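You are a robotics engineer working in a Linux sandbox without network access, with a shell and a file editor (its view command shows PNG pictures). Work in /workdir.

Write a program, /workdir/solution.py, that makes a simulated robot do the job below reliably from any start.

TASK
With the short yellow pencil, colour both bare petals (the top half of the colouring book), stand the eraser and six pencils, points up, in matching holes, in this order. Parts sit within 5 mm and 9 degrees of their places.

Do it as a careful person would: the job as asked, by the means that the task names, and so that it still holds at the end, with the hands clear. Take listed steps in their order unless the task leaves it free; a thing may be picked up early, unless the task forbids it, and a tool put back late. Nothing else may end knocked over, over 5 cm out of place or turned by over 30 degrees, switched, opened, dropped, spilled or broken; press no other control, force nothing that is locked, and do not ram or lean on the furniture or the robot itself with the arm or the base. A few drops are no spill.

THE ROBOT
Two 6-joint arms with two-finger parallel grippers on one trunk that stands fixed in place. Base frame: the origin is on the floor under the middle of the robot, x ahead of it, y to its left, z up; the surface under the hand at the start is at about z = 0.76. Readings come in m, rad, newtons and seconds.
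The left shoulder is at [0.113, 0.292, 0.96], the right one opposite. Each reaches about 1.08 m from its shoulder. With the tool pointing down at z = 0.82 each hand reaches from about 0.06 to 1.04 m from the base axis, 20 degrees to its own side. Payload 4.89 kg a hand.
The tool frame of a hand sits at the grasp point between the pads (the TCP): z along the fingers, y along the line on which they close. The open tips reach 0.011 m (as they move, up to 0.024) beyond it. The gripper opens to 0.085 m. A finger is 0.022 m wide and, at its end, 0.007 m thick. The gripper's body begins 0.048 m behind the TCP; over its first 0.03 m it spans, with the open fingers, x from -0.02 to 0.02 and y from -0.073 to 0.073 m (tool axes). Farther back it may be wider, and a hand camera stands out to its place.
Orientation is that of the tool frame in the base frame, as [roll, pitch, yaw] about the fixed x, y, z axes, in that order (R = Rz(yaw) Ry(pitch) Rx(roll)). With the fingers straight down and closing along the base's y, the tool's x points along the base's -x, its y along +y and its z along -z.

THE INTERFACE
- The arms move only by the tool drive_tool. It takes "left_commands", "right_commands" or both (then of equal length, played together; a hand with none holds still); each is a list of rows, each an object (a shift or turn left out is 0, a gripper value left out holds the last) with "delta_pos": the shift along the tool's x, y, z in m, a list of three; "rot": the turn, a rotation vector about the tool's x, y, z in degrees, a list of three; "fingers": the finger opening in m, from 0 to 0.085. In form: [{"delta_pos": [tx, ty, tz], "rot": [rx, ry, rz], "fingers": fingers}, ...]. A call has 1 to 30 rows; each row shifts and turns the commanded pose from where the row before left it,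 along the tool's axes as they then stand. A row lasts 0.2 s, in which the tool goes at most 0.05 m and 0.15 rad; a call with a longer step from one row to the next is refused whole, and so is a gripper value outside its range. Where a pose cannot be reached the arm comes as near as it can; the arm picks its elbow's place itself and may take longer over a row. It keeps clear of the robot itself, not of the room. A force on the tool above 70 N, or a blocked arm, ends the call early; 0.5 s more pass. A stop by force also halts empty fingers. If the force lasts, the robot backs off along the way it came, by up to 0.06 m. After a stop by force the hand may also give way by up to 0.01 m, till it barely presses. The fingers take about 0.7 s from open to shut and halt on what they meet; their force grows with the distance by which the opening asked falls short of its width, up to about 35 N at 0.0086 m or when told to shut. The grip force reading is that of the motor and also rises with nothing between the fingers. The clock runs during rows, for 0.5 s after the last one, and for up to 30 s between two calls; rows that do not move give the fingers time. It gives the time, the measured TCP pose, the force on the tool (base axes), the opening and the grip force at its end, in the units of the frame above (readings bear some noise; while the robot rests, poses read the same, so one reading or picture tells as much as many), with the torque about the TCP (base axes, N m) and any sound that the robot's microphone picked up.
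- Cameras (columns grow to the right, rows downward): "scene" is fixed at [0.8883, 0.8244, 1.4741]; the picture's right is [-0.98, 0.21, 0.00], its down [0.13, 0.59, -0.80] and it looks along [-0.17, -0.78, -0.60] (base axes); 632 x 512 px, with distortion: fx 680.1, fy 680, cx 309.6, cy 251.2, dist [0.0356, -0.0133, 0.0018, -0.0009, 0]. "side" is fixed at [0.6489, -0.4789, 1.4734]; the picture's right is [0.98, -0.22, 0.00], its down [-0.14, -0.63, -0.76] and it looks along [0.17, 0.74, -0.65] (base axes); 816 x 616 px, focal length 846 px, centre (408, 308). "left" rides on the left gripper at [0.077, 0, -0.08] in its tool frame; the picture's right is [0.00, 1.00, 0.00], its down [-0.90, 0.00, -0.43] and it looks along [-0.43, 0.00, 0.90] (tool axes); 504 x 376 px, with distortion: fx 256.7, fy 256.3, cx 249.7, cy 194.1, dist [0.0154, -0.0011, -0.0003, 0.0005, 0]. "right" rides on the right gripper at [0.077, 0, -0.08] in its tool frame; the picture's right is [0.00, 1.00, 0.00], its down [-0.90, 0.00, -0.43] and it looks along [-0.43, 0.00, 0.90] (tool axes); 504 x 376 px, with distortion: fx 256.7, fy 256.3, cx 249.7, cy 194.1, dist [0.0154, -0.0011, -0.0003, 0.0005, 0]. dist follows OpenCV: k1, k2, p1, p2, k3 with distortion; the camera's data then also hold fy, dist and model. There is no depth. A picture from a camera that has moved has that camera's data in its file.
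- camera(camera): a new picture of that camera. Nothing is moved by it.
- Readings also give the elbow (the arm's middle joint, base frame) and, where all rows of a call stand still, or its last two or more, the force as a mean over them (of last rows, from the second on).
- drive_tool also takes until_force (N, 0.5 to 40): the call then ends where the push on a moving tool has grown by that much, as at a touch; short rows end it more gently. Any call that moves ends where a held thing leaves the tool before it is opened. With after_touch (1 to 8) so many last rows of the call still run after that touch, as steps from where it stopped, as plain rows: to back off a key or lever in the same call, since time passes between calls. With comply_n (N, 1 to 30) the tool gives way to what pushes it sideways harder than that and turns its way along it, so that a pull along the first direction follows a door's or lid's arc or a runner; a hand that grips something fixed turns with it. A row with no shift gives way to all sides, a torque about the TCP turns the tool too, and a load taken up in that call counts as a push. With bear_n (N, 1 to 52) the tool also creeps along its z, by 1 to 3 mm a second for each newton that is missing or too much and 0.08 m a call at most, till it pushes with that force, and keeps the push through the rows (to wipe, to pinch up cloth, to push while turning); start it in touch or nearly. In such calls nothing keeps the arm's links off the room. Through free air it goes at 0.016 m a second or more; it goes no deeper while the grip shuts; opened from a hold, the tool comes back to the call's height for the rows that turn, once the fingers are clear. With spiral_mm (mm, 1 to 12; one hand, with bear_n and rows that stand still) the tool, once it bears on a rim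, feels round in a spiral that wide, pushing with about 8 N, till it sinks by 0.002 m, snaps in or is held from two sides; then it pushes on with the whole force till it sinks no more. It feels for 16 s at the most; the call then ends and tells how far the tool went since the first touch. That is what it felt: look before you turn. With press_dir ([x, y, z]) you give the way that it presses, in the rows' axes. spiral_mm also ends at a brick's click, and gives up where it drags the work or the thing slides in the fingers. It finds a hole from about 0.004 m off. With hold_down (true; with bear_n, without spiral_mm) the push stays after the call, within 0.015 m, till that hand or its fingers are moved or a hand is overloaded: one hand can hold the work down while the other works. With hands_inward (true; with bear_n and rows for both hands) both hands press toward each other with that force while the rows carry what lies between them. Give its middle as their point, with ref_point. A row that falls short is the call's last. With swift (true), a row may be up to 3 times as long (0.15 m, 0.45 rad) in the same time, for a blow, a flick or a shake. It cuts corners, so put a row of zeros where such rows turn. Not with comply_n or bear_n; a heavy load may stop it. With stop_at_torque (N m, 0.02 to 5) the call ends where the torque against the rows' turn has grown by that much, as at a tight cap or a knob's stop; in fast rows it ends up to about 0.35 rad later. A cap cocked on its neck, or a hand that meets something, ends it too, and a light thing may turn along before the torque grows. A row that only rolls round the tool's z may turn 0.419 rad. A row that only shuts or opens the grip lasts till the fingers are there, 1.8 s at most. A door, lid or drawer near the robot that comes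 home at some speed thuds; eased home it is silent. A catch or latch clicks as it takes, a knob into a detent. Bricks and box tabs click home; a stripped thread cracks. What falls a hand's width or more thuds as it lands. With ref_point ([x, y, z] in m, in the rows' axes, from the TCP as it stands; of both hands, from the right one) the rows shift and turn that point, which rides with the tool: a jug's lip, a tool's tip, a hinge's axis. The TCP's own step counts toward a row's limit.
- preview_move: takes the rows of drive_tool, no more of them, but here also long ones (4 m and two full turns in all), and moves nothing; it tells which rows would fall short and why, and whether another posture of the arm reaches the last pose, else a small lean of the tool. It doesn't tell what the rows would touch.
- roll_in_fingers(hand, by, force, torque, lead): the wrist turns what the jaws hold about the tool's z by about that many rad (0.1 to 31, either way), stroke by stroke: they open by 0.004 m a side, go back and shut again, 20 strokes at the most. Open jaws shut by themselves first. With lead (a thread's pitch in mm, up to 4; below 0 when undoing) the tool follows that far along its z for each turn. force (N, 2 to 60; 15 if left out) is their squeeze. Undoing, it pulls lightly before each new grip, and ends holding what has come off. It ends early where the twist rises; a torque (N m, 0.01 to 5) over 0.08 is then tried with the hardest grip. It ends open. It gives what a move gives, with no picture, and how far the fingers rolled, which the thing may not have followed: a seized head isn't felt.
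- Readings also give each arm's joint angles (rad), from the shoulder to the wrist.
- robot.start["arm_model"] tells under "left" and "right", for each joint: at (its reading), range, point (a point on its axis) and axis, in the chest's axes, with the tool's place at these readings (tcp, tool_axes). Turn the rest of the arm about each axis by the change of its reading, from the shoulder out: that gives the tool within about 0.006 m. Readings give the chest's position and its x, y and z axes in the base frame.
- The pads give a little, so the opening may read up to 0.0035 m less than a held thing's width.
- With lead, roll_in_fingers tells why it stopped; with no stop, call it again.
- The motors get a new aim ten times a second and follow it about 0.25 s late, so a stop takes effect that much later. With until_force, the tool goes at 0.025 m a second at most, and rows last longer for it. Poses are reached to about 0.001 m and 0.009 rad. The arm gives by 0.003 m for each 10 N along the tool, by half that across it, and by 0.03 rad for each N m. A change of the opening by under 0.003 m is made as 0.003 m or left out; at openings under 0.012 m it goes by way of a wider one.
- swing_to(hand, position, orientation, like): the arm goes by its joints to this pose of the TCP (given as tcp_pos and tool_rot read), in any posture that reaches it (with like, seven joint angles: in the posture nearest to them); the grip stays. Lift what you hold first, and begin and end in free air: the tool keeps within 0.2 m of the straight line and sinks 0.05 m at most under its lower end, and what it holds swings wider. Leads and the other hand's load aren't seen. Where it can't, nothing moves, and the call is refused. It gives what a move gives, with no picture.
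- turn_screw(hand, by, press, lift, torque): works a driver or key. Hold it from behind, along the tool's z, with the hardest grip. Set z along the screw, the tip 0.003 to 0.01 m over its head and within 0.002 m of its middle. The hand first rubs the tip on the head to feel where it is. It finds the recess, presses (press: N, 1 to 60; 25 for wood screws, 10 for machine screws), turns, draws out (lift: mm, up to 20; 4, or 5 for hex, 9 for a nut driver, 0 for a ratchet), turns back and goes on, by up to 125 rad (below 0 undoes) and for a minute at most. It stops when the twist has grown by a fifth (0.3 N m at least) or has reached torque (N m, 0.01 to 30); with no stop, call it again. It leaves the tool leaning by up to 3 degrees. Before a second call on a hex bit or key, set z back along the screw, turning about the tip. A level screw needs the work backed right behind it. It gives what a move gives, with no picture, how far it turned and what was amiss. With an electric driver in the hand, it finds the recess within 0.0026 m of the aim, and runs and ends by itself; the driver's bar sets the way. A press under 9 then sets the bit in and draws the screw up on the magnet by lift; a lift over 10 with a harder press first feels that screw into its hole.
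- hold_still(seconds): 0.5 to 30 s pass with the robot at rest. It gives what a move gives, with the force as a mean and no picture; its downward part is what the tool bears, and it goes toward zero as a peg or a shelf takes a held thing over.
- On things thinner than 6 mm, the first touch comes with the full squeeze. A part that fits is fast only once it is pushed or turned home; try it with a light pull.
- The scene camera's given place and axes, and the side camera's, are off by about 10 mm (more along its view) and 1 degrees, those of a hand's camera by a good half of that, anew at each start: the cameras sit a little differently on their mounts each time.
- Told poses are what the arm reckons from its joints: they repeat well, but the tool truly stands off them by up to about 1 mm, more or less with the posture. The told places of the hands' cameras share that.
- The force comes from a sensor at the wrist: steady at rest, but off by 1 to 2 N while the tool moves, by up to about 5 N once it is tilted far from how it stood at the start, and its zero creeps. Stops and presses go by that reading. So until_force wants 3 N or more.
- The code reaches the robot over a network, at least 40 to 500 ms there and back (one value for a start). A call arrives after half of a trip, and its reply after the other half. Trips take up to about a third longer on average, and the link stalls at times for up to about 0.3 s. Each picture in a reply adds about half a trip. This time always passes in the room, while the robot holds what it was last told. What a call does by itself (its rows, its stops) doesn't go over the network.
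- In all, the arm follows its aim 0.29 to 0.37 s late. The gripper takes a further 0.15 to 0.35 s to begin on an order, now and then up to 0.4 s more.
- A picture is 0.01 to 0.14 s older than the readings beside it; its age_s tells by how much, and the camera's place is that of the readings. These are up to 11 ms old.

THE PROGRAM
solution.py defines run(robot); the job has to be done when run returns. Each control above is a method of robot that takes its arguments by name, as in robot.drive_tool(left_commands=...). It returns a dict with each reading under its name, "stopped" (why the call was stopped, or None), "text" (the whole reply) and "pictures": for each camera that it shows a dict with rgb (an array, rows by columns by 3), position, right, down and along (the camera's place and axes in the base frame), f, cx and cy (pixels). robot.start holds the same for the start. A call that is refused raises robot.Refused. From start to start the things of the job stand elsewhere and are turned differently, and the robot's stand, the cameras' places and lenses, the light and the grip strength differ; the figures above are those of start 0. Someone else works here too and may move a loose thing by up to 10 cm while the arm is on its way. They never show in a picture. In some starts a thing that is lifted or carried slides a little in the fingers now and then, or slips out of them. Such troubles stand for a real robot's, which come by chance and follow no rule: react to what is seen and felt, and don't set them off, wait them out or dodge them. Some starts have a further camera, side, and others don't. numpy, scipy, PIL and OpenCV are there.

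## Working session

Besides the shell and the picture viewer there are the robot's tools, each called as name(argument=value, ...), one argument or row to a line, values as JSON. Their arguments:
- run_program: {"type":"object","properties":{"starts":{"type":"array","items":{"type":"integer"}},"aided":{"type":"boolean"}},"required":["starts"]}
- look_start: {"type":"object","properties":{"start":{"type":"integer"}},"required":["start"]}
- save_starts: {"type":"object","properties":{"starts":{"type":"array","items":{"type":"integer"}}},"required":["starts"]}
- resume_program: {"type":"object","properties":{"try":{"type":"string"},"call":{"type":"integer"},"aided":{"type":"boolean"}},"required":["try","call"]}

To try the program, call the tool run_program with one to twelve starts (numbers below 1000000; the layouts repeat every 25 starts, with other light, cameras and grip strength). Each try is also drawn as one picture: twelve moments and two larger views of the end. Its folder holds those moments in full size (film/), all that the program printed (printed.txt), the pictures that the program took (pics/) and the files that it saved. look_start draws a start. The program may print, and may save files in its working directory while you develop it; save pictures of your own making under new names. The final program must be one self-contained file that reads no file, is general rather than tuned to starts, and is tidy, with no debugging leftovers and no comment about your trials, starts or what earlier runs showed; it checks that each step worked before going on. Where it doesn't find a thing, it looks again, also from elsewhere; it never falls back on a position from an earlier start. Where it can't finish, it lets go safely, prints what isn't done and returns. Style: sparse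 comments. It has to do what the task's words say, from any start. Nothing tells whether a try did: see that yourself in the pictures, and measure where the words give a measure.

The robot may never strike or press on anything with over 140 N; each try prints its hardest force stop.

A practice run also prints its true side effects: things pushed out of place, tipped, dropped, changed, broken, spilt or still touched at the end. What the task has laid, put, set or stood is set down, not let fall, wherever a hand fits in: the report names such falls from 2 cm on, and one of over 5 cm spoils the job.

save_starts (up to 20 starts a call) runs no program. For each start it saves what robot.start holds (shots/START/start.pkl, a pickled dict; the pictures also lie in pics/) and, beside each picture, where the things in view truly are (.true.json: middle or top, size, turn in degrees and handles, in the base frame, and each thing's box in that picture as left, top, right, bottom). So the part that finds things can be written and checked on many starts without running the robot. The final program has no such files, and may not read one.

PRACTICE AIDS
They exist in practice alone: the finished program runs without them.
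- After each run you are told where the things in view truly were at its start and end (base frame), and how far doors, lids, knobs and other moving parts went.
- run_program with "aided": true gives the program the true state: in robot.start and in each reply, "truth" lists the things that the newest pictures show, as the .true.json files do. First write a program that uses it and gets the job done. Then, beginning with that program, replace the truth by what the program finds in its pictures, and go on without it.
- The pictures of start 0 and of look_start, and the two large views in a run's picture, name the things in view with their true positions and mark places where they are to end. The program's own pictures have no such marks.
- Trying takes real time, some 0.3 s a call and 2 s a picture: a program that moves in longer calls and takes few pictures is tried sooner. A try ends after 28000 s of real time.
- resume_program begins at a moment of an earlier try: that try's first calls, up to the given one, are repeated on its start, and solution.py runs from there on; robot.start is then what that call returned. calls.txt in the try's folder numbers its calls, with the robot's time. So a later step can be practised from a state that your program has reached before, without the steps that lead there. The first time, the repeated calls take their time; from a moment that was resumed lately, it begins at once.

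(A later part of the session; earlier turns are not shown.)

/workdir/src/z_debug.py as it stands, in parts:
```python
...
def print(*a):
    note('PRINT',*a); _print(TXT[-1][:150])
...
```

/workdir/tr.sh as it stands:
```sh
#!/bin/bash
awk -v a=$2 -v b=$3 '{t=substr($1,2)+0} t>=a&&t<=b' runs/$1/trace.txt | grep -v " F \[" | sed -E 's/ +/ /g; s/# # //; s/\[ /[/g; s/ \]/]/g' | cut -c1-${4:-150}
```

```bash
cd /workdir && cat src/i_job.py
```

```text
# ---------------------------------------------------------------- the job

Grasp = namedtuple("Grasp", "offset spin tilt")
Load = namedtuple("Load", "kind butt axis")

SLANT = np.radians(45)
GRASPS = [Grasp(offset, spin, np.radians(tilt)) for offset in (0, -0.01, 0.01, -0.02, 0.02, -0.03)
          for spin in (0, np.pi) for tilt in (0, -20, 20, -35, 35)]
DRAWING_GRASP = Grasp(YELLOW.length / 2 - 0.03, np.pi, 0.0)

# distance, and yaw, tilt and roll in degrees, of the views round the book
ORBIT = ((0.26, 0, 0, 0), (0.26, 25, 20, -50), (0.26, 0, 25, -105), (0.25, 0, 30, 0), (0.26, -25, 20, 50),
         (0.26, 0, 25, 105))
# aims of the views over the desk, from the book
SWEEP = {"right": ((-0.08, 0.08), (-0.21, 0.03), (-0.21, -0.13), (-0.06, -0.08)),
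         "left": ((-0.07, 0.08), (0.03, 0.15), (0.05, 0.24), (0.03, 0.33), (-0.08, 0.2), (-0.09, 0.34),
                  (-0.1, 0.48), (-0.22, 0.56), (-0.23, 0.42), (-0.23, 0.28), (-0.22, 0.14))}


def gap_for(kind):
    """The opening with which the fingers go down beside a thing."""
    return 0.036 if kind is ERASER else 0.016


def head_grasp(kind):
    """The slanting grasp from which a thing can be turned upright."""
    return Grasp(kind.length / 2 - (0.013 if kind is ERASER else 0.026), 0.0, -SLANT)


def grasp_pose(kind, thing, grasp):
    """The tool's pose with the lowest edge of the pads on the ground beside the thing."""
    axes = attitude(thing.yaw + grasp.spin, grasp.tilt)
    point = thing.place + heading(thing.yaw) * grasp.offset - UP * kind.thickness / 2
    return point - axes @ [0.011 * np.sign(grasp.tilt), 0, finger_reach(gap_for(kind))], axes


def lying_at(kind, spot, yaw):
    return Sighting(spot + UP * kind.thickness / 2, yaw)


def laying_pose(load, thing):
    """The tool's pose that makes its load lie like that."""
    kind, butt, axis = load
    axes = attitude(thing.yaw + np.pi * (axis[0] > 0), np.arctan(axis[2] / -axis[0]))
    return thing.place - axes @ (butt + axis * kind.length / 2), axes


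def hand_points(opening):
    body = lattice([-0.022, -0.073, -0.09], [0.022, 0.073, -0.055], 0.008)
    camera = lattice([0.064, -0.025, -0.118], [0.105, 0.025, -0.079], 0.008)
    return np.vstack(finger_parts(opening, 0.005) + [body, camera])


class Job:
    def __init__(self, robot):
        self.robot = robot
        self.left, self.right = self.arms = [Arm(robot, hand) for hand in HANDS]
        self.holder = Holder()
        self.book = self.desk = self.stage = self.colouring = None
        self.coloured, self.stood = False, []
        self.last_seen, self.failed, self.searches = {}, [], 0

    def succeeds(self, step, *args):
        try:
            step(*args)
            return True
        except (Trouble, self.robot.Refused) as trouble:
            print(f"{step.__name__}: {trouble}")
            if isinstance(trouble, Slipped):
                self.last_seen[trouble.kind] = np.r_[trouble.place[:2], TABLE]
            return False

    def attempt(self, tries, step, *args):
        for _ in range(tries):
            if self.succeeds(step, *args):
                return True
            self.clear_hands()
        return False

    def clear_hands(self):
        """Bring the hands up and put down whatever they hold."""
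        for step in (Arm.rise, self.unload):
            for arm in self.arms:
                any(self.succeeds(step, arm) for _ in range(3))

    def use(self, arm):
        """Take the other arm out of this one's way."""
        other = self.right if arm is self.left else self.left
        if other.side * other.place[1] < 0.5 or other.place[2] < 0.98:
            other.park()
        return arm

    # looking

    def find_book(self):
        chart = Chart([0.75, 0, TABLE], (0.9, 1.2), 0.003)

        def views():
            for arm in (self.right, self.left):
                yield View(self.robot.start["pictures"][arm.hand], arm.mount, WIDE)
            for arm, y in ((self.right, -0.15), (self.right, -0.4), (self.left, 0.15)):
                self.use(arm).travel(np.array([0.55, y, 1.06]), attitude(0), WIDE)
                yield arm.look()

        for view in views():
            view.mount.balance([view])
            cover = cover_patch(*view.sample(chart.points), chart.step)
            if cover.any():
                return chart.points[cover].mean(0)
        raise Trouble("the book is not in sight")

    def sweep(self, arm):
        """Views over the desk, from other places with each search."""
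        nudge = np.array([-0.03 * (self.searches % 2), -0.03 * (self.searches % 3), 0])
        aims = [self.book + [x, y, 0] + nudge for x, y in SWEEP[arm.hand]]
        return [view for aim in aims if (view := self.use(arm).look_at(aim, 0.3, np.radians(-10)))]

    def survey(self):
        """Measure both cameras on the book's print, then map the desk and find everything."""
        self.book = self.find_book()
        views = []
        for arm in (self.right, self.left):
            own = []
            for distance, *angles in ORBIT:
                yaw, tilt, roll = np.radians(angles) * [-arm.side, 1, -arm.side]
                view = self.use(arm).look_at(self.book, distance, arm.outward(self.book) + yaw, tilt, roll)
                own += [view] if view else []
                if view and not views and len(own) == 1:
                    chart = Chart(self.book, (0.4, 0.4), 0.003)
                    cover = cover_patch(*view.sample(chart.points), chart.step)
                    self.book = chart.points[cover].mean(0) if cover.any() else self.book
            own += self.sweep(arm)
            arm.mount.balance(own)
            miss, details = measure_mount(own, self.book)
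            if miss > 0.6:
                raise Trouble("the camera's pictures do not agree")
            arm.page = float(np.median(details[:, 2]))
            views += own
        self.searches += 1
        middle = self.book + [-0.08, 0.23, 0]
        self.holder.locate(views, middle, Desk.SIZE)
        views += self.measure_holder()
        self.desk = Desk(views, middle, (self.left.page + self.right.page) / 2)
        self.desk.build(self.holder.pose[:3], self.holder.pose[3], Holder.SIZE, self.holder.pose[2])
        self.take_stock(views, [ERASER] + sorted(PENCILS, key=lambda kind: kind.tint == "grey"))
        self.colouring = Colouring(self.right, self.find_flower(views))

    def measure_holder(self):
        holder, views = self.holder, []
        for distance, yaw, tilt in ((0.19, 10, 8), (0.18, -30, 10), (0.17, -5, 30)):
            view = self.use(self.left).look_at(holder.pose[:3], distance, holder.facing() + np.radians(yaw),
                                               np.radians(tilt))
            views += [view] if view else []
        if holder.refine(views) < 0.3:
            raise Trouble("the holder's holes are unclear")
        holder.order, holder.lost = holder.order or holder.read_order(views), False
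        return views

    def find_holder_again(self):
        holder = self.holder
        self.searches += 1
        holder.locate(self.sweep(self.left), holder.pose[:3], (0.4, 0.4))
        self.measure_holder()
        self.desk.build(holder.pose[:3], holder.pose[3], Holder.SIZE, holder.pose[2])
        for kind in self.stood:
            self.map_standing(kind)

    def map_standing(self, kind):
        top = self.holder.pose[2] - Holder.DEPTH + kind.length
        self.desk.build(self.holder.mouth(kind), self.holder.facing(), (kind.width + 0.002, kind.thickness + 0.002), top)

    def take_stock(self, views, kinds):
        chart = Chart(self.desk.chart.points.mean((0, 1)) + UP * 0.0045, Desk.SIZE, 0.00125)
        colours, count = mosaic(views, chart)
        return all([self.desk.spot(kind, colours, count > 0, chart, 0.18) for kind in kinds])

    def find_flower(self, views):
        chart = Chart([*self.book[:2], self.right.page], (0.26, 0.26), 0.001)
        colours, count = mosaic(views, chart)
        yellow = ramp(yellowness(colours), 0.2, 0.5) * (count > 0) * (self.desk.covered(chart.points, None, 0.005) == 0)
        yellow = blur(yellow, 8)
        if yellow.max() < 0.25:
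            raise Trouble("the flower is not in sight")
        return chart.place(np.unravel_index(yellow.argmax(), yellow.shape))

    def sight(self, kind, view, near):
        """Look for a lying thing in one picture, at the height that it turns out to have."""
        for size in (0.3, 0.14):
            chart = Chart([*near[:2], self.desk.floor(near) + kind.thickness / 2], (size, size), size / 400 + 0.0002)
            if view is None or not self.desk.spot(kind, *view.sample(chart.points), chart):
                self.desk.lying.pop(kind, None)
                return False
            near = self.desk.lying[kind].place
        return True

    def locate(self, kind):
        """Where a thing lies; if that is not known, look round its last place, then over the whole desk."""
        near = self.last_seen.pop(kind, None)
        if kind not in self.desk.lying and near is not None:
            arm = self.use(self.left if self.left.reaches(near + UP * 0.14, attitude(0)) else self.right)
            self.sight(kind, arm.look_at(near, 0.27, arm.outward(near)), near)
        if kind not in self.desk.lying:
            self.searches += 1
            if not self.take_stock(self.sweep(self.left) + self.sweep(self.right), [kind]):
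                raise Trouble(f"the {kind.name} is not in sight")
        self.last_seen[kind] = self.desk.lying[kind].place
        return self.desk.lying[kind]

    # moving lying things

    def failures(self, arm, kind):
        """The grasps that have failed on the thing where it now lies."""
        return [grasp for hand, place, grasp in self.failed
                if hand is arm and np.linalg.norm(place - self.desk.lying[kind].place) < 0.01]

    def best_grasp(self, arm, kind, grasps):
        """The reachable grasp with the most room round the hand, or None."""
        thing, obstacles, points = self.desk.lying[kind], self.desk.obstacles(kind), hand_points(gap_for(kind))
        costs = {}
        for grasp in grasps:
            place, axes = grasp_pose(kind, thing, grasp)
            if -kind.length / 2 + 0.01 < grasp.offset < kind.length / 2 - 0.012 and arm.gets_down_to(place, axes):
                wrist = place - HAND_LENGTH * axes[:, 2]
                rearward = (wrist - self.holder.pose[:3]) @ heading(self.holder.facing())
                costs[grasp] = (self.desk.crowding(obstacles, place + points @ axes.T)
                                + 40 * abs(grasp.offset) + 2.5 * abs(grasp.tilt) + 8 * ramp(rearward, -0.12, 0.0)
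                                + 0.15 * abs(wrap(thing.yaw + grasp.spin - arm.outward(place)))
                                + sum(2.5 + 3 * (grasp == other) for other in self.failures(arm, kind)
                                      if other.offset == grasp.offset))
        return min(costs, key=costs.get, default=None)

    def pick(self, arm, kind, grasps, hover=CRUISE):
        """Look at a lying thing from above, feel down beside it and take it."""
        if arm.load:
            raise Trouble("the hand is not free")
        for _ in range(4):
            expected, grasp = self.locate(kind), self.best_grasp(arm, kind, grasps)
            if grasp is None:
                raise Trouble(f"no way to take the {kind.name}")
            place, axes = grasp_pose(kind, expected, grasp)
            self.use(arm).travel(np.r_[place[:2], hover], axes, WIDE)
            if not self.sight(kind, arm.look(), expected.place):
                raise Trouble(f"the {kind.name} was not there")
            thing = self.locate(kind)
            if np.linalg.norm(thing.place - expected.place) < 0.008 and abs(wrap(thing.yaw - expected.yaw)) < 0.2:
                break
        else:
            raise Trouble(f"the {kind.name} does not keep its place")

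        place, axes = grasp_pose(kind, thing, grasp)
        arm.move((np.r_[place[:2], hover], axes), opening=gap_for(kind))
        self.failed.append((arm, thing.place, grasp))
        touched = arm.lower(hover - place[2] - 0.03, step=0.005) or arm.lower(0.04, step=0.0017)
        if not touched or arm.place[2] - place[2] > 0.0055:
            raise Trouble(f"no room beside the {kind.name}")
        lift = 0.0012 * (kind is ERASER)
        if lift:
            arm.shift(UP * lift)
        width = arm.grip(0)
        del self.desk.lying[kind]
        if not kind.width - 0.004 < width < kind.width + 0.002:
            arm.grip(gap_for(kind))
            raise Trouble(f"missed the {kind.name}")
        butt = axes.T @ (thing.place - heading(thing.yaw) * kind.length / 2 - place - UP * lift)
        arm.load = Load(kind, butt * [1, 0, 1], axes.T @ heading(thing.yaw))
        arm.shift(UP * 0.012, step=0.006)
        self.failed.pop()

    def lay(self, arm, thing):
        """Set the held thing down flat, by touch."""
        kind, (place, axes) = arm.load.kind, laying_pose(arm.load, thing)
        self.use(arm).travel(place + UP * 0.025, axes)
        if not arm.lower(0.035, step=0.002):
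            raise Trouble("the desk was not felt")
        if arm.place[2] > place[2] + 0.005:
            arm.lower(arm.place[2] - place[2] + 0.002, force=10)
        self.desk.lying[kind] = thing
        arm.release(gap_for(kind))
        arm.shift(UP * 0.03, step=0.015)

    def pass_on(self, arm, taker, grasp):
        """Lay the held thing on a bare spot from which the taker can grasp it."""
        kind, now = arm.load.kind, bearing(arm.axes @ arm.load.axis)
        for spot in self.desk.bare_spots(arm.place):
            for turned in (0, 1, -1, 2, -2, 3):
                thing = lying_at(kind, spot, now + turned)
                if taker.gets_down_to(*grasp_pose(kind, thing, grasp), 2) and arm.gets_down_to(*laying_pose(arm.load, thing), 2):
                    return self.lay(arm, thing)
        raise Trouble("no bare spot within reach")

    def unload(self, arm):
        if arm.load and arm is self.left and arm.gets_down_to(*laying_pose(arm.load, self.staged(arm.load.kind))):
            self.lay(arm, self.staged(arm.load.kind))
        elif arm.load:
            self.pass_on(arm, self.left, GRASPS[0])

    # colouring

    def hold_book(self):
        """Press on the cover with two spread finger tips, clear of the loose things and of the flower."""
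        arm, desk, flower = self.left, self.desk, self.colouring.middle
        obstacles, points = desk.obstacles(None), hand_points(0.06)
        margin = depth_inside(desk.book) * desk.chart.step
        options = []
        for point in desk.chart.points[::5, ::5][margin[::5, ::5] > 0.02]:
            if point[1] < flower[1] + 0.085:
                continue
            for askew in (-0.2, 0.2, -0.6):
                axes = attitude(arm.outward(point) + askew, np.radians(22))
                place = np.r_[point[:2], arm.page] - axes @ [0.011, 0, finger_reach(0.06)]
                tips = point + np.outer([0.034, -0.034], axes[:, 1])
                if desk.chart.read(margin, tips).min() > 0.008 and arm.reaches(place, axes):
                    crowding = desk.crowding(obstacles, place + UP * 0.002 + points @ axes.T)
                    options.append((crowding + 20 * abs(point[1] - flower[1] - 0.11) + 10 * abs(point[0] - flower[0] + 0.08)
                                    + abs(askew + 0.2), place, axes))
        for _, place, axes in sorted(options, key=lambda option: option[0])[::4][:4]:
            arm.travel(np.r_[place[:2], CRUISE], axes, 0.06)
            touched = arm.lower(CRUISE - place[2] - 0.015, step=0.005) or arm.lower(0.025, force=5, step=0.002)
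            if touched and arm.place[2] < place[2] + 0.004:
                return arm.bear_down(15)
        raise Trouble("no place to hold the book")

    def suits_drawing(self):
        """Whether the yellow pencil lies flat and free for the grip that drawing needs."""
        thing = self.locate(YELLOW)
        place, axes = grasp_pose(YELLOW, thing, DRAWING_GRASP)
        ends = [self.desk.floor(thing.place + way * heading(thing.yaw) * YELLOW.length / 2) for way in (1, -1)]
        crowding = self.desk.crowding(self.desk.obstacles(YELLOW), place + hand_points(gap_for(YELLOW)) @ axes.T)
        return (ends[0] == ends[1] and crowding < 1 and self.right.gets_down_to(place, axes, 1.5)
                and DRAWING_GRASP not in self.failures(self.right, YELLOW))

    def colour(self):
        arm = self.right
        if not self.suits_drawing():
            helper = self.left if self.best_grasp(self.left, YELLOW, GRASPS) else arm
            self.pick(helper, YELLOW, GRASPS)
            self.pass_on(helper, arm, DRAWING_GRASP)
        self.pick(arm, YELLOW, [DRAWING_GRASP])
        tip = arm.load.butt + arm.load.axis * YELLOW.length
        arm.travel(self.colouring.middle + [-0.02, -0.03, 0.14], attitude(self.colouring.yaw, Colouring.LEAN))
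        self.hold_book()
        try:
            self.colouring.fill(tip)
            self.coloured = True
        finally:
            self.left.ease_off()

    # standing things in the holder

    def staged(self, kind, spot=None):
        """How a thing is to lie for being turned upright."""
        if spot is None:
            spot = self.stage = self.choose_stage(kind)
        return lying_at(kind, spot, self.left.outward(spot) + np.radians(45 if kind is ERASER else -10))

    def choose_stage(self, held):
        """A bare spot with reach and room for all the turns of the hand."""
        arm, obstacles = self.left, self.desk.obstacles(held)

        def suits(spot, kind):
            thing = self.staged(kind, spot)
            place, axes = grasp_pose(kind, thing, head_grasp(kind))
            turns = (axes, attitude(thing.yaw, SLANT), attitude(arm.outward(spot) - SLANT, SLANT),
                     attitude(thing.yaw + np.pi, 0.6), attitude(thing.yaw + np.pi, -0.6))
            return (all(arm.gets_down_to(place, other, 1.3) for other in turns)
                    and self.desk.crowding(obstacles, place + hand_points(WIDE) @ axes.T + UP * 0.005) == 0)

        for spot in self.desk.bare_spots(self.holder.pose[:3], held):
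            if suits(spot, ERASER) and suits(spot, YELLOW):
                return spot
        raise Trouble("no bare spot to work on")

    def upend(self, kind, yaw):
        """Take a thing by its head end, stand it on the desk and take it anew with a firm grip."""
        arm = self.left
        self.pick(arm, kind, [head_grasp(kind)], TABLE + 0.09)
        by_corners, butt = arm.width() > 0.0074, arm.load.butt
        arm.shift(UP * 0.04)
        axes = attitude(yaw, SLANT)
        arm.move((self.stage + UP * 0.04 - axes @ butt, axes))
        self.check_load(arm, arm.look())
        arm.shift(-UP * 0.025, step=0.015)
        if not arm.lower(0.025, force=3, step=0.001):
            raise Trouble(f"the {kind.name} did not meet the desk")
        foot = arm.carried(butt)
        foot[2] = np.clip(foot[2], TABLE - 0.001, TABLE + 0.001)
        arm.release(gap_for(kind) + 0.003)
        if kind is ERASER:
            arm.shift(-heading(yaw) * 0.04 + UP * 0.03)
            axes = attitude(yaw - np.pi / 2, np.radians(40))
            place = foot + UP * 0.056 - axes @ [0, 0, 0.014]
            arm.move((arm.place + UP * 0.04, axes), (place - axes[:, 2] * 0.04, axes), opening=0.03)
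            arm.move((place, axes))
        else:
            axes = attitude(yaw - np.radians(30) * by_corners, SLANT)
            place = foot + UP * (kind.length - 0.024) - axes @ [-0.0053, 0, 0.0188]
            arm.move((place, axes), step=0.003)
        seen, _ = silhouette(arm.look(), kind, foot, UP)
        width = arm.grip(0) if seen > 0.1 else 0.0
        if not kind.thickness - 0.004 < width < kind.thickness + 0.002:
            arm.grip(gap_for(kind) + 0.003)
            arm.shift(-heading(bearing(axes[:, 2])) * 0.03)
            raise Trouble(f"the {kind.name} did not stay upright")
        arm.load = Load(kind, axes.T @ (foot - arm.pose()[0]) * [1, 0, 1], axes.T @ UP)

    def check_load(self, arm, view):
        kind, butt, axis = arm.load
        depth = kind.width if arm.width() < kind.thickness else kind.thickness
        seen, offset = silhouette(view, kind, arm.carried(butt), arm.pose()[1] @ axis, depth)
        if seen > 0.25 and abs(offset - 0.002 * (kind is ERASER)) > 0.004:
            raise Trouble(f"the {kind.name} has shifted in the fingers")

    def feel_in(self, kind):
        """Touch the holder here and there, wherever the hole is likeliest, till the held thing sinks into it."""
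        arm, holder, butt = self.left, self.holder, self.left.load.butt
        yaw, tilt = (holder.facing(), np.radians(40)) if kind is ERASER else (holder.facing(np.radians(35)), SLANT)
        touches, stray = [], np.zeros(3)

        def over(offset, height):
            axes = attitude(yaw + 0.01 * np.sin(2.4 * len(touches)), tilt)
            return holder.mouth(kind) + offset * [1, 1, 0] + UP * height - axes @ butt, axes

        def felt():
            return arm.carried(butt) - holder.mouth(kind)

        arm.travel(*over(stray, 0.035))
        while len(touches) < 24:
            aim = likeliest_hole(touches)
            if len(touches) % 8 == 0:
                if touches:
                    arm.move(over(aim, 0.035))
                view = arm.look()
                if not holder.track(view):
                    raise Trouble("the holder is not where it was")
                self.check_load(arm, view)
                arm.move(over(aim - stray, 0.01), step=0.015)
            else:
                arm.move(over(aim - stray, touches[-1][2] + 0.003))
            arm.lower(0.045, step=0.0013)
            if felt()[2] > -0.022 and not arm.lower(0.006, force=10, step=0.0008):
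                arm.lower(Holder.DEPTH, force=6, step=0.0013)
            if abs(felt()[2] + Holder.DEPTH) < 0.007:
                return
            touches.append(felt())
            stray += 0.5 * (touches[-1] - aim)
            arm.shift(UP * (max(-felt()[2], 0) + 0.003), step=0.01)
            if abs(touches[-1][2]) > 0.007:
                break
        raise Trouble(f"the {kind.name} did not go into its hole")

    def insert(self, kind):
        arm, holder = self.left, self.holder
        self.feel_in(kind)
        self.last_seen[kind] = holder.mouth(kind) * [1, 1, 0] + UP * TABLE
        arm.release(0.022 if kind is ERASER else 0.012)
        back = -arm.axes[:, 2] * 0.05 if kind is ERASER else UP * 0.005 - heading(bearing(arm.axes[:, 2])) * 0.03
        arm.shift(back, step=0.015)
        if silhouette(arm.look(), kind, holder.mouth(kind), UP)[0] < 0.1:
            raise Trouble(f"the {kind.name} does not stand in its hole")
        self.stood.append(kind)
        self.map_standing(kind)

    def stow(self, kind):
        arm = self.left
        if self.holder.lost:
            self.find_holder_again()
        thing, staged = self.locate(kind), self.staged(kind)
        if np.linalg.norm(thing.place - staged.place) > 0.02 or abs(wrap(thing.yaw - staged.yaw)) > 0.25:
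            if not self.best_grasp(arm, kind, GRASPS):
                self.pick(self.right, kind, GRASPS)
                self.unload(self.right)
            self.pick(arm, kind, GRASPS)
            self.lay(arm, staged)
        self.upend(kind, staged.yaw)
        self.insert(kind)

    def review(self):
        """Look along the whole row and strike off what does not stand in it."""
        holder = self.holder
        view = self.use(self.left).look_at(holder.pose[:3], 0.2, holder.facing(), np.radians(25))
        if view and holder.track(view):
            self.stood = [kind for kind in self.stood if silhouette(view, kind, holder.mouth(kind), UP)[0] > 0.1]

    def run(self):
        if self.attempt(3, self.survey):
            for _ in range(8):
                if not self.coloured:
                    self.succeeds(self.colour)
                    self.clear_hands()
            for tries in (8, 3):
                for kind in self.holder.order:
                    if kind not in self.stood:
                        self.attempt(tries, self.stow, kind)
                self.attempt(1, self.review)
                if len(self.stood) == len(self.holder.order):
                    break
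        for arm in self.arms:
            self.attempt(2, arm.park)
        missing = [] if self.coloured else ["colouring the petals"]
        missing += [f"standing the {kind.name}" for kind in [ERASER] + PENCILS if kind not in self.stood]
        print("Not done: " + ", ".join(missing) if missing else "Done.")


def run(robot):
    Job(robot).run()
```

```bash
cd /workdir && ls runs/019_start28 && awk '{print}' runs/019_start28/calls.txt | awk '{ if ($0 ~ /31[6-9]\.|32[0-5]\./) print }' | cut -c1-400 | head -20; cat src/z_debug.py; ./tr.sh 019_start30 425 450 200
```

```text
calls.txt
end.pkl
film
film.png
log.pkl
pics
printed.txt
solution.py
trace.txt
171 317.1 s drive_tool
172 320.1 s drive_tool
173 322.4 s drive_tool
174 323.5 s drive_tool
175 324.3 s drive_tool


import pickle, sys, functools
np.set_printoptions(precision=4,suppress=True,linewidth=170)
class Log:
    n=0
    def append(s,e): s.n+=1; pickle.dump(e,open('log.pkl','ab'))
    def __len__(s): return s.n
LOG=Log(); TXT=[]; CTX=[]; JOB=[None]; LAST={}
def note(*a):
    t=max(x.reading['time'] for x in JOB[0].arms)
    TXT.append('t%.0f '%t+'  '*len(CTX)+' '.join(str(x) for x in a)); open('trace.txt','a').write(TXT[-1]+'\n')
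_print=print
def print(*a):
    note('PRINT',*a); _print(TXT[-1][:150])
def nm(a):
    if isinstance(a,Kind): return a.tint
    if isinstance(a,Arm): return a.hand
    if isinstance(a,(float,np.floating)): return '%.4f'%a
    if isinstance(a,Grasp): return 'G(%.3f,%.0f,%.0f)'%(a.offset,np.degrees(a.spin),np.degrees(a.tilt))
    if isinstance(a,np.ndarray): return str(a) if a.size<7 else '#'
    if isinstance(a,tuple): return '('+','.join(nm(x) for x in a)+')'
    if isinstance(a,(bool,np.bool_,int,str)) or a is None: return str(a)
    return '.'
def trace(cls,name,ctx=False,extra=None):
    f=cls[name] if isinstance(cls,dict) else getattr(cls,name)
    @functools.wraps(f)
    def g(*a,**k):
        if ctx: note('>',name,*[nm(x) for x in a[1:]]); CTX.append(name+' '+' '.join(nm(x) for x in a[1:] if isinstance(x,Kind)))
        try: r=f(*a,**k)
        finally:
            if ctx: CTX.pop()
        if not ctx: note(name,*[nm(x) for x in a if nm(x)!='.'],'->',nm(r),extra(*a) if extra else '')
        return r
    if isinstance(cls,dict): cls[name]=g
    else: setattr(cls,name,g)
def st(a,*_): return 'at %s F%s w%.4f'%(a.pose()[0],a.force(),a.width())+(' butt %s'%a.carried(a.load.butt) if a.load else '')+(' PROBE %s'%np.round(1000*(a.carried(a.load.butt)-JOB[0].holder.mouth(a.load.kind)),1) if a.load and CTX and CTX[-1].startswith('insert') else '')
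for n in 'survey pick lay upend insert hold_book colour find_holder_again take_stock review measure_holder'.split(): trace(Job,n,True)
for n in 'best_grasp find_flower find_book choose_stage'.split(): trace(Job,n)
for n in ('lower','grip'): trace(Arm,n,extra=st)
trace(Desk,'spot',extra=lambda d,k,*_:nm(tuple(d.lying[k])) if k in d.lying else '')
trace(globals(),'silhouette'); trace(globals(),'measure_mount',extra=lambda v,m:(len(v),v[0].mount.error))
trace(Colouring,'draw',True); trace(Holder,'track',extra=lambda h,v:(h.pose,round(h.refine([v]),2),np.diag(h.ring_colours([v])).round(1))); trace(Colouring,'correct_tip',extra=lambda c,*_:c.tip)
_cl=Colouring.look
def cl(self):
    r=_cl(self); note('gaps',[round(float(self.gaps(p,r)[1]),3) for p in self.petals],self.tip); LOG.append(('painted',np.uint8(r*255),self.petals,self.chart.origin.copy())); return r
Colouring.look=cl
_send=Arm.send
def send(self,rows,**o):
    try: return _send(self,rows,**o)
    finally:
        s=self.reading['stopped']
        if s and "on the row's line" not in s: note('STOP',s[:110],st(self))
        if 'spiral_mm' in o: note([l for l in self.reading['text'].split('\n') if 'first touch' in l])
        if CTX and CTX[-1].startswith('draw'): note('F',self.force(),'z %.4f w %.4f'%(self.pose()[0][2],self.width()))
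        if 'sound' in self.reading['text']: note([l for l in self.reading['text'].split('\n') if 'sound' in l])
Arm.send=send
def look(self):
    q=self.robot.camera(camera=self.hand); p=q['pictures'][self.hand]
    LOG.append(('view',self.hand,'/'.join(CTX),p,self.width(),q.get('truth'),self.load and tuple([self.load.kind.tint,*self.load[1:]]),self.reading['time']))
    names=[c.split()[-1].replace('sleeve','eraser') for c in CTX if len(c.split())>1]
    for t in q.get('truth') or []:
        if names and names[-1] in t['name'] and (t['name'].endswith('pencil') or 'eraser' in t['name']): note('TRUE',t['centre'],'yaw',t['yaw'],'tilt',t['tilt'],t['foot_top_z'],'view',len(LOG)-1)
    return View(p,self.mount,self.width())
Arm.look=look
def run(robot):
    job=JOB[0]=Job(robot)
    try: job.run()
    finally:
        d=job.desk
        pickle.dump(dict(start=robot.start,mounts={a.hand:(a.mount.error,a.mount.gain) for a in job.arms},desk=d and dict(origin=d.chart.origin,relief=d.relief,lids=d.lids,clutter=d.clutter,book=d.book)),open('end.pkl','wb'))
t427 TRUE [0.553, 0.167, 0.791] yaw 107.0 tilt 90 [0.76, 0.822] view 52
t427 silhouette sleeve [0.5532 0.1668 0.759] [0. 0. 1.] -> (1.4524,-0.0092) 
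t429 grip left 0 -> 0.0105 at [0.5501 0.1743 0.8252] F[1.2 0.7 2.5] w0.0105
t429 > insert sleeve
t434 TRUE [0.96, 0.071, 0.864] yaw -128.0 tilt 90 [0.833, 0.895] view 53
t434 track -> True (array([0.9614, 0.1325, 0.7983, 1.5688]), np.float64(0.64), array([0.9, 1. , 1. , 1. , 1. , 1.], dtype=float32))
t434 silhouette sleeve [0.9609 0.0718 0.8333] [0.0021 0.0012 1.] 0.0230 -> (1.4554,0.0012) 
t439 lower left 0.0450 -> True at [0.9533 0.0722 0.8625] F[1.4 -0.3 1.8] w0.0099 butt [0.9612 0.0721 0.7963] PROBE [-0.1 -0.7 -2.]
t441 PRINT stow: the arm fell short
t442 PRINT rise: the arm fell short
t443 choose_stage sleeve -> [0.5541 0.1674 0.76] 
t443 choose_stage sleeve -> [0.5541 0.1674 0.76] 
t443 > lay left ([0.5541 0.1674 0.766],0.3130,1.0000)
t449 lower left 0.0350 -> True at [0.5884 0.1788 0.7842] F[0.8 -1. 1.4] w0.0099 butt [0.5255 0.1584 0.7757]
```

```bash
cd /workdir && cat src/f_holder.py src/e_find.py; cat dev.py
```

```text
# ---------------------------------------------------------------- the holder

def likeliest_hole(touches):
    """Where to feel next, after touches that stopped short; they stop deeper on the bevel round the hole."""
    if not touches:
        return np.zeros(3)
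    offsets, touches = Chart(np.zeros(3), (0.01, 0.01), 0.0002).points, np.array(touches)
    apart = np.linalg.norm(offsets[..., None, :2] - touches[:, :2], axis=-1)
    tops = [touches[:, 2] + np.clip(bevel - 1.3 * apart, 0, 0.0013) for bevel in (0, 0.0014, 0.002)]
    misfit = len(touches) * np.var(tops, -1) / 0.0008 ** 2
    odds = np.exp(misfit.min() - misfit).sum(0) * np.exp(-np.linalg.norm(offsets, axis=-1) / 0.0008)
    odds *= np.prod(1 - 0.9 * np.exp(-(apart / 0.0005) ** 4), -1)
    return offsets[np.unravel_index(blur(odds, 1.5).argmax(), odds.shape)]


class Holder:
    """A block with a slot and six ringed holes in a row; its pose is x, y, z and the row's direction."""

    HEIGHT, SIZE, DEPTH = 0.0385, (0.15, 0.048), 0.028
    STATIONS = np.r_[-0.0597, -0.0367 + 0.02 * np.arange(6)]
    RING, SLOT = 0.0079, (0.0072, 0.01225)

    def __init__(self):
        self.pose = self.order = None
        self.lost = True

    def locate(self, views, middle, size):
        """Find the rough pose by the row of dark spots."""
        chart = Chart([*middle[:2], TABLE + self.HEIGHT], size, 0.0015)
        colours, _ = mosaic(views, chart)
        shade = blur(np.log(colours.min(-1) + 10), 0.001 / chart.step)
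        spots = blur(shade, 0.009 / chart.step) - blur(shade, 0.004 / chart.step)
        cells = np.argwhere((spots == cv2.dilate(spots, disc(0.006 / chart.step))) & (spots > 0.06))
        best = least = 0.12
        for angle in np.radians(np.arange(0, 360, 2)) if len(cells) else []:
            points, normals = self.rim([*(-self.STATIONS[3] * heading(angle)), angle])
            inner, outer = [chart.read(shade, chart.place(cells)[:, None] + points + normals * offset)
                            for offset in (-0.002, 0.002)]
            scores = np.clip(outer - inner, -0.2, 0.25).mean(1)
            if scores.max() > best:
                best = scores.max()
                self.pose = np.r_[chart.place(cells[scores.argmax()]) - self.STATIONS[3] * heading(angle), angle]
        if best == least:
            raise Trouble("the holder is not in sight")

    def rim(self, pose):
        """Points on the edges of the slot and the rings, and the directions out of them."""
        circle = np.exp(2j * np.pi * np.arange(16) / 16)
        sides = np.repeat([1, -1, 1j, -1j], 5)
        across = np.tile(np.linspace(-0.7, 0.7, 5), 4) * np.where(sides.real, 1j, 1) + sides
        slot = self.STATIONS[0] + across.real * self.SLOT[0] + 1j * across.imag * self.SLOT[1]
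        flat = np.r_[slot, (self.STATIONS[1:, None] + self.RING * circle).ravel()], np.r_[sides, np.tile(circle, 6)]
        points, normals = [np.c_[v.real, v.imag, 0 * v.real] @ turn(UP * pose[3]).T for v in flat]
        return points + pose[:3], normals

    def refine(self, views):
        """Fit the pose to the edges in the views; gives the share of the edges that agree."""
        free = np.array([1, 1, len(views) > 1, 1])
        for reach in (0.003, 0.002, 0.0012):
            points, normals = self.rim(self.pose)
            offsets = np.linspace(-reach, reach, 25)
            marks = []
            for view in views:
                colours, seen = view.sample(points[:, None] + normals[:, None] * offsets[:, None], 0.6)
                profile = colours.min(-1)
                slope = np.gradient(profile, offsets, axis=1) / (profile.max(1, keepdims=True) + 10)
                for k in np.flatnonzero(seen.all(1) & (slope.max(1) > 50) & (slope.argmax(1) % 24 > 0)):
                    edge, eye = points[k] + normals[k] * offsets[slope[k].argmax()], view.pose()[0]
                    marks.append([k, *edge, *((edge - eye) / (edge - eye)[2])])
            if len(marks) < 20:
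                return 0.0
            index, edges, rays = np.split(np.array(marks), [1, 4], 1)
            index, start = index[:, 0].astype(int), self.pose

            def misses(change):
                pose = start + change * free
                points, normals = self.rim(pose)
                return np.sum((edges + rays * (pose[2] - start[2]) - points[index]) * normals[index], 1)

            fit = least_squares(misses, np.zeros(4), loss="cauchy", f_scale=0.0003, x_scale=0.001, gtol=1e-14)
            self.pose = start + fit.x * free
        return np.sum(abs(fit.fun) < 0.0005) / (len(points) * len(views))

    def track(self, view):
        """Bring the pose up to date from one view; False if the holder is no longer near it."""
        before = self.pose
        poses = before + np.insert(lattice([-0.008, -0.008, -0.008], [0.008, 0.008, 0.008], 0.002), 2, 0, 1) * [1, 1, 1, 15]
        points, normals = np.moveaxis([self.rim(pose) for pose in poses], 1, 0)
        inner, outer = [np.log(view.sample(points + normals * side, 1)[0].min(-1) + 10) for side in (-0.002, 0.002)]
        fits = []
        for self.pose in (before, poses[np.clip(outer - inner, -0.2, 0.25).mean(1).argmax()]):
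            self.refine([view])
            fits.append((self.refine([view]), self.pose))
        share, self.pose = max(fits, key=lambda fit: fit[0])
        colours = self.ring_colours([view])[range(6), [PENCILS.index(kind) for kind in self.order[1:]]]
        if share < 0.3 or np.median(colours) < 0.15:
            self.pose, self.lost = before, True
        return not self.lost

    def ring_colours(self, views):
        """How much each ring looks like each pencil."""
        points, normals = self.rim(self.pose)
        bands = (points - 0.0015 * normals)[20:].reshape(6, 16, 3)
        colours = np.float32(np.median(np.concatenate([view.sample(bands)[0] for view in views], 1), 1)[:, None])
        pale = ramp(hue_saturation_value(colours)[1], 0.4, 0.15)
        return np.hstack([pale if kind.tint == "grey" else likeness(colours, kind.tint) for kind in PENCILS])

    def read_order(self, views):
        """The things that belong in the slot and the holes, in the order of the row."""
        fits = self.ring_colours(views)
        holes, kinds = linear_sum_assignment(-fits)
        if np.sort(fits[holes, kinds])[1] < 0.15:
            raise Trouble("the holes' colours are unclear")
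        return [ERASER] + [PENCILS[k] for k in kinds]

    def mouth(self, kind):
        return self.pose[:3] + heading(self.pose[3]) * self.STATIONS[self.order.index(kind)]

    def facing(self, askew=0.0):
        """The direction from the robot's side across the row, turned towards the slot by askew."""
        way = np.sign(np.sin(self.pose[3]))
        return wrap(self.pose[3] - way * (np.pi / 2 + askew))


# ---------------------------------------------------------------- pencils and eraser

Kind = namedtuple("Kind", "name tint length width thickness head")
Sighting = namedtuple("Sighting", "place yaw score", defaults=[1.0])

ERASER = Kind("eraser", "sleeve", 0.062, 0.023, 0.012, 0.02)
PENCILS = [Kind(tint + " pencil", tint, 0.076 if tint == "orange" else 0.088, 0.008, 0.007, 0.016)
           for tint in ("orange", "grey", "blue", "green", "red", "yellow")]
YELLOW = PENCILS[-1]

# hue and its spread in degrees, and the saturations between which the tint begins to count
TINTS = {"orange": (22, 7, 0.25, 0.55), "blue": (221, 14, 0.15, 0.45), "green": (127, 25, 0.08, 0.35),
         "red": (0, 9, 0.2, 0.5), "yellow": (46, 8, 0.2, 0.55), "sleeve": (212, 12, 0.1, 0.3),
         "wood": (28, 14, 0.07, 0.25), "cover": (337, 10, 0.25, 0.45)}


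def ramp(values, low, high):
    return np.clip((values - low) / (high - low), 0, 1)


def hue_saturation_value(colours):
    return cv2.split(cv2.cvtColor(np.float32(colours), cv2.COLOR_RGB2HSV))


def likeness(colours, tint):
    hue, saturation, _ = hue_saturation_value(colours)
    middle, spread, low, high = TINTS[tint]
    return np.exp(-0.5 * (((hue - middle + 180) % 360 - 180) / spread) ** 2) * ramp(saturation, low, high)


def evidence(kind, colours, step):
    """How much each cell looks like the thing's body, and like its head: the point or the white end."""
    _, saturation, value = hue_saturation_value(colours)
    value, pale = np.log(blur(value, 0.0007 / step) + 5), ramp(saturation, 0.25, 0.1)
    if kind.tint == "grey":
        dark = cv2.morphologyEx(value, cv2.MORPH_BLACKHAT, disc(0.011 / step))
        body = ramp(dark, 0.02, 0.25) * pale
    else:
        body = likeness(colours, kind.tint)
    if kind is ERASER:
        head = ramp(cv2.morphologyEx(value, cv2.MORPH_TOPHAT, disc(0.018 / step)), 0.02, 0.2) * pale
    else:
        head = likeness(colours, "wood") * ramp(saturation, 0.65, 0.45)
    return np.float32(body), np.float32(head)


def outline_score(kind, body, head, step, poses, pitch):
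    """How well the thing's outline fits at each pose: row, column, angle."""
    row, col, cos, sin = np.float32([*poses[:, :2].T, np.cos(poses[:, 2]), np.sin(poses[:, 2])])[..., None]

    def mean(image, along, across):
        spans = [np.linspace(*ends, 2 + int(abs(ends[1] - ends[0]) / pitch)) / step for ends in (along, across)]
        a, b = np.float32(np.meshgrid(*spans)).reshape(2, 1, -1)
        return cv2.remap(image, col + a * sin + b * cos, row + a * cos - b * sin, cv2.INTER_LINEAR).mean(1)

    def contrast(image, along, half, gap):
        flanks = [mean(image, along, (side * (half + gap), side * (half + gap + 0.003))) for side in (1, -1)]
        return mean(image, along, (-half, half)) - np.maximum(*flanks)

    butt, neck, half = -kind.length / 2, kind.length / 2 - kind.head, kind.width / 2 - 0.001
    across, gap = (-half, half), 0.003
    shaft = contrast(body, (butt + 0.001, neck - 0.001), half, gap)
    ends = [mean(body, (end, end + way * 0.005), across) - mean(body, (end, end - way * 0.005), across)
            for end, way in ((butt, 1), (neck, -1))]
    if kind is ERASER:
        point = contrast(head, (neck + 0.003, -butt - 0.002), half - 0.002, gap + 0.002)
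    else:
        point = contrast(head, (neck + 0.001, -butt - 0.006), 0.0018, 0.003)
    return np.maximum(shaft + 0.25 * sum(ends), 0) * (0.15 + np.maximum(point, 0))


def find(kind, colours, seen, chart):
    """The likeliest pose of a lying thing on a chart."""
    step = chart.step
    body, head = [image * seen for image in evidence(kind, colours, step)]
    smooth = blur(body, 0.2 * kind.width / step)
    ridge = cv2.morphologyEx(smooth, cv2.MORPH_TOPHAT, disc(kind.width / step))
    stride = max(int(round(0.25 * kind.width / step)), 1)
    cells = np.argwhere(ridge[::stride, ::stride] > 0.2) * stride
    if len(cells) == 0:
        return Sighting(chart.origin, 0.0, 0.0)
    angles = np.radians(np.arange(0, 360, 6))
    poses = np.c_[np.repeat(cells, len(angles), 0), np.tile(angles, len(cells))]
    soft = [blur(image, 0.001 / step) for image in (body, head)]
    scores = np.concatenate([outline_score(kind, *soft, step, poses[k:k + 30000], 0.006)
                             for k in range(0, len(poses), 30000)])

    def refine(pose, reach):
        grid = np.stack(np.meshgrid(*[np.linspace(-1, 1, 9)] * 3), -1).reshape(-1, 3)
        for scale in (1, 0.4, 0.15):
            along, across, spin = (grid * scale * [reach / step, 0.003 / step, 0.08]).T
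            cos, sin = np.cos(pose[2]), np.sin(pose[2])
            near = pose + np.c_[along * cos - across * sin, along * sin + across * cos, spin]
            fit = outline_score(kind, body, head, step, near, 0.0012)
            pose = near[fit.argmax()]
        return float(fit.max()), pose

    first = refine(poses[scores.argmax()], 0.004)
    back = first[1] + [*(-kind.head / step * np.array([np.cos(first[1][2]), np.sin(first[1][2])])), np.pi]
    score, pose = max(first, refine(back, 0.016), key=lambda entry: entry[0])
    return Sighting(chart.place(pose[:2]), wrap(pose[2] + bearing(chart.axes[0])), score)


def silhouette(view, kind, foot, axis, depth=0.007):
    """How sharply a thing stands out along a line, and how far along the line it seems to begin."""
    sight = unit(foot - view.pose()[0])
    across = unit(np.cross(axis, sight))
    front = foot + unit(np.cross(axis, across) * -np.sign(np.cross(axis, across) @ sight)) * depth / 2
    along, sideways = np.arange(-0.024, 0.036, 0.0004), np.arange(-60, 61) * 0.0004
    colours, _ = view.sample(front + along[:, None, None] * axis + sideways[:, None] * across, 0.6)
    level = cv2.blur(np.log(colours + 10), (7, 3))
    reach = int((kind.width / 2 + 0.0035) / 0.0004)
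    columns = 60 + np.arange(-12, 13)
    steps = [level[:, columns] - level[:, columns + way * reach] for way in (1, -1)]
    contrast = np.minimum(*[np.linalg.norm(step, axis=-1) for step in steps]) * (np.sum(steps[0] * steps[1], -1) > 0)
    shaft = np.median(contrast[along > 0.014], 0)
    profile = contrast[:, shaft > 0.8 * shaft.max() - 1e-9].mean(1)
    excess = np.minimum(profile, shaft.max()) - 0.45 * np.median(profile[along > 0.014])
    return float(shaft.max()), float(along[np.cumsum(excess).argmin()])


def mosaic(views, chart):
    """The median of what the views show on a chart, and how many of them see each cell."""
    stack, unseen = np.empty((*chart.shape, 3, len(views)), np.uint16), 60000
    for k, view in enumerate(views):
        colours, seen = view.sample(chart.points)
        stack[..., k] = np.where(seen[..., None], 16 * colours, unseen)
    count = (stack[..., 0, :] < unseen).sum(-1)
    stack.sort(-1)
    middle = [np.take_along_axis(stack, np.maximum(k, 0)[..., None, None], -1)[..., 0] / np.float32(32)
              for k in ((count - 1) // 2, count // 2)]
    return np.where(count[..., None] > 0, sum(middle), np.float32(150)), count
import numpy as np, cv2, pickle, json, glob
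from scipy.spatial.transform import Rotation as Rot
np.set_printoptions(precision=4,suppress=True,linewidth=160)
class Cam:
    def __init__(s,p,shift=(0,0,0)):
        s.C=np.array(p['position'])+shift; s.R=np.array([p['right'],p['down'],p['along']]).T
        s.K=np.array([[p['f'],0,p['cx']],[0,p.get('fy',p['f']),p['cy']],[0,0,1.]]); s.d=np.array(p.get('dist',np.zeros(5)),float); s.rgb=p.get('rgb')
    def ray(s,uv):
        n=cv2.undistortPoints(np.array(uv,float).reshape(-1,1,2),s.K,s.d).reshape(-1,2)
        d=np.c_[n,np.ones(len(n))]@s.R.T
        return (d/np.linalg.norm(d,axis=1,keepdims=True)).squeeze()
    def proj(s,P):
        q=(np.array(P,float).reshape(-1,3)-s.C)@s.R
        return cv2.projectPoints(q,np.zeros(3),np.zeros(3),s.K,s.d)[0].reshape(-1,2)
    def at(s,uv,z):
        d=s.ray(uv); return s.C+d*((z-s.C[2])/d[...,2])[...,None]
def tri(obs):
    A=np.zeros((3,3));b=np.zeros(3)
    for c,uv in obs:
        d=c.ray(uv);M=np.eye(3)-np.outer(d,d);A+=M;b+=M@c.C
    P=np.linalg.solve(A,b)
    return P,[np.round(np.linalg.norm(c.proj(P)[0]-uv),1) for c,uv in obs]
def truth(s):
    T={}
    for f in glob.glob(f'shots/{s%25}/pics/*.true.json'):
        for t in json.load(open(f))['things']: T[t['name']]=t
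    return T
def shift(s):
    return np.array([0.896,-0.031,0.764])-truth(s)['top half of the colouring book']['centre']
def shot(s,c,desk=True):
    return Cam(pickle.load(open(f'shots/{s}/start.pkl','rb'))['pictures'][c],shift(s) if desk else (0,0,0))
def load(*names):
    g={}
    exec(compile(''.join(open(f'/workdir/src/{n}.py').read() for n in names),'sol','exec'),g)
    class M: pass
    m=M(); m.__dict__=g
    return m
def save(name,ims,cols=3,scale=1):
    ims=[np.clip(i,0,255).astype(np.uint8) for i in ims]
    ims=[np.dstack([i]*3) if i.ndim==2 else i for i in ims]
    if scale!=1: ims=[cv2.resize(i,None,fx=scale,fy=scale,interpolation=cv2.INTER_CUBIC) for i in ims]
    H=max(i.shape[0] for i in ims);W=max(i.shape[1] for i in ims)
    ims=[cv2.copyMakeBorder(i,0,H-i.shape[0]+2,0,W-i.shape[1]+2,0) for i in ims]
    while len(ims)%cols: ims.append(ims[0]*0)
    cv2.imwrite(f'/workdir/v/{name}.png',np.vstack([np.hstack(ims[k:k+cols]) for k in range(0,len(ims),cols)])[:,:,::-1])
def survey(m,run):
    """-> truth, list of (hand,tag,view) with calibrated mounts"""
    import os
    st,L=pickle.load(open(f'/workdir/runs/{run}/log.pkl','rb'))
    mo={h:m.Mount(st,h) for h in m.HANDS}
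    for l in open(f'/workdir/runs/{run}/printed.txt'):
        if ' miss ' in l: mo[l.split()[0]].error=np.array(l.split('[')[1].split(']')[0].split(),float); mo[l.split()[0]].measured=True
    T={t['name']:t for t in st['truth']}
    for h,tag,q,w in L:
        for t in q['truth']: T.setdefault(t['name'],t)
    V=[(h,tag,m.View(q['pictures'][h],mo[h],w)) for h,tag,q,w in L]
    cf=f'/workdir/runs/{run}/cal.pkl'
    if not os.path.exists(cf):
        B=np.array(T['top half of the colouring book']['centre'])+[-0.03,0,0]
        for hand in mo: m.measure_mount([v for h,t,v in V if h==hand and t in('cal','scan','petal')],B)
        pickle.dump({h:mo[h].error for h in mo},open(cf,'wb'))
    for h,e in pickle.load(open(cf,'rb')).items(): mo[h].error=e
    for hand in mo: mo[hand].balance([v for h,t,v in V if h==hand and t in('cal','scan')])
    return T,V,st
RUNS=sorted(r.split('/')[-1] for r in glob.glob('/workdir/runs/01[45]_*'))
def readlog(run):
    L=[]; f=open(f'/workdir/runs/{run}/log.pkl','rb')
    while True:
        try: L.append(pickle.load(f))
        except EOFError: return L
import os
def rebuild(m,run):
    """Job after the survey, from a debug log."""
    if os.path.exists(f'/workdir/runs/{run}/end.pkl'): D=pickle.load(open(f'/workdir/runs/{run}/end.pkl','rb')); L=readlog(run)
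    else: D=pickle.load(open(f'/workdir/runs/{run}/log.pkl','rb')); L=D['log']
    class R: start=D['start']; Refused=KeyError
    job=m.Job(R())
    for a in job.arms: a.mount.error,a.mount.gain=D['mounts'][a.hand]; a.mount.measured=True; a.page=0.7647
    arms=dict(zip(m.HANDS,job.arms))
    job.view=lambda k: m.View(L[k][3],arms[L[k][1]].mount,L[k][4]); job.log=L
    job.views=[job.view(k) for k,e in enumerate(L) if e[0]=='view' and e[2].startswith('survey')]
    tr=open(f'/workdir/runs/{run}/trace.txt').read()
    job.book=np.array(tr.split('measure_mount [')[1].split(']')[0].split(),float)
    return job
def finish(m,job):
    middle=job.book+[-0.08,0.23,0]; h=job.holder
    h.locate(job.views[:-3],middle,m.Desk.SIZE); h.refine(job.views[-3:]); h.order=h.read_order(job.views[-3:]); h.lost=False
    job.desk=m.Desk(job.views,middle,0.7647); job.desk.build(h.pose[:3],h.pose[3],h.SIZE,h.pose[2])
    job.take_stock(job.views,[m.ERASER]+sorted(m.PENCILS,key=lambda k:k.tint=='grey'))
    job.colouring=m.Colouring(job.right,job.find_flower(job.views))
ALL='a_head b_view c_arm e_find f_holder g_desk d_petal h_colour i_job'.split()
```

```bash
cd /workdir && cp solution.py /tmp/sol_dbg.py && cat > solution.py <<'EOF'
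import numpy as np
from scipy.spatial.transform import Rotation as R
def run(robot):
    print(robot.start['text'][:1500])
    ax=R.from_euler('xyz',robot.start['left_tool_rot']).as_matrix()
    r=robot.drive_tool(left_commands=[{'delta_pos':(ax.T@[0,0,-0.00075]).tolist()}]*8,until_force=10)
    print(r['text'][:1500])
    r=robot.drive_tool(left_commands=[{'delta_pos':(ax.T@[0,0,0.02]).tolist()}]*2)
    print(r['text'][:1500])
EOF
```

```text
(no output)
```

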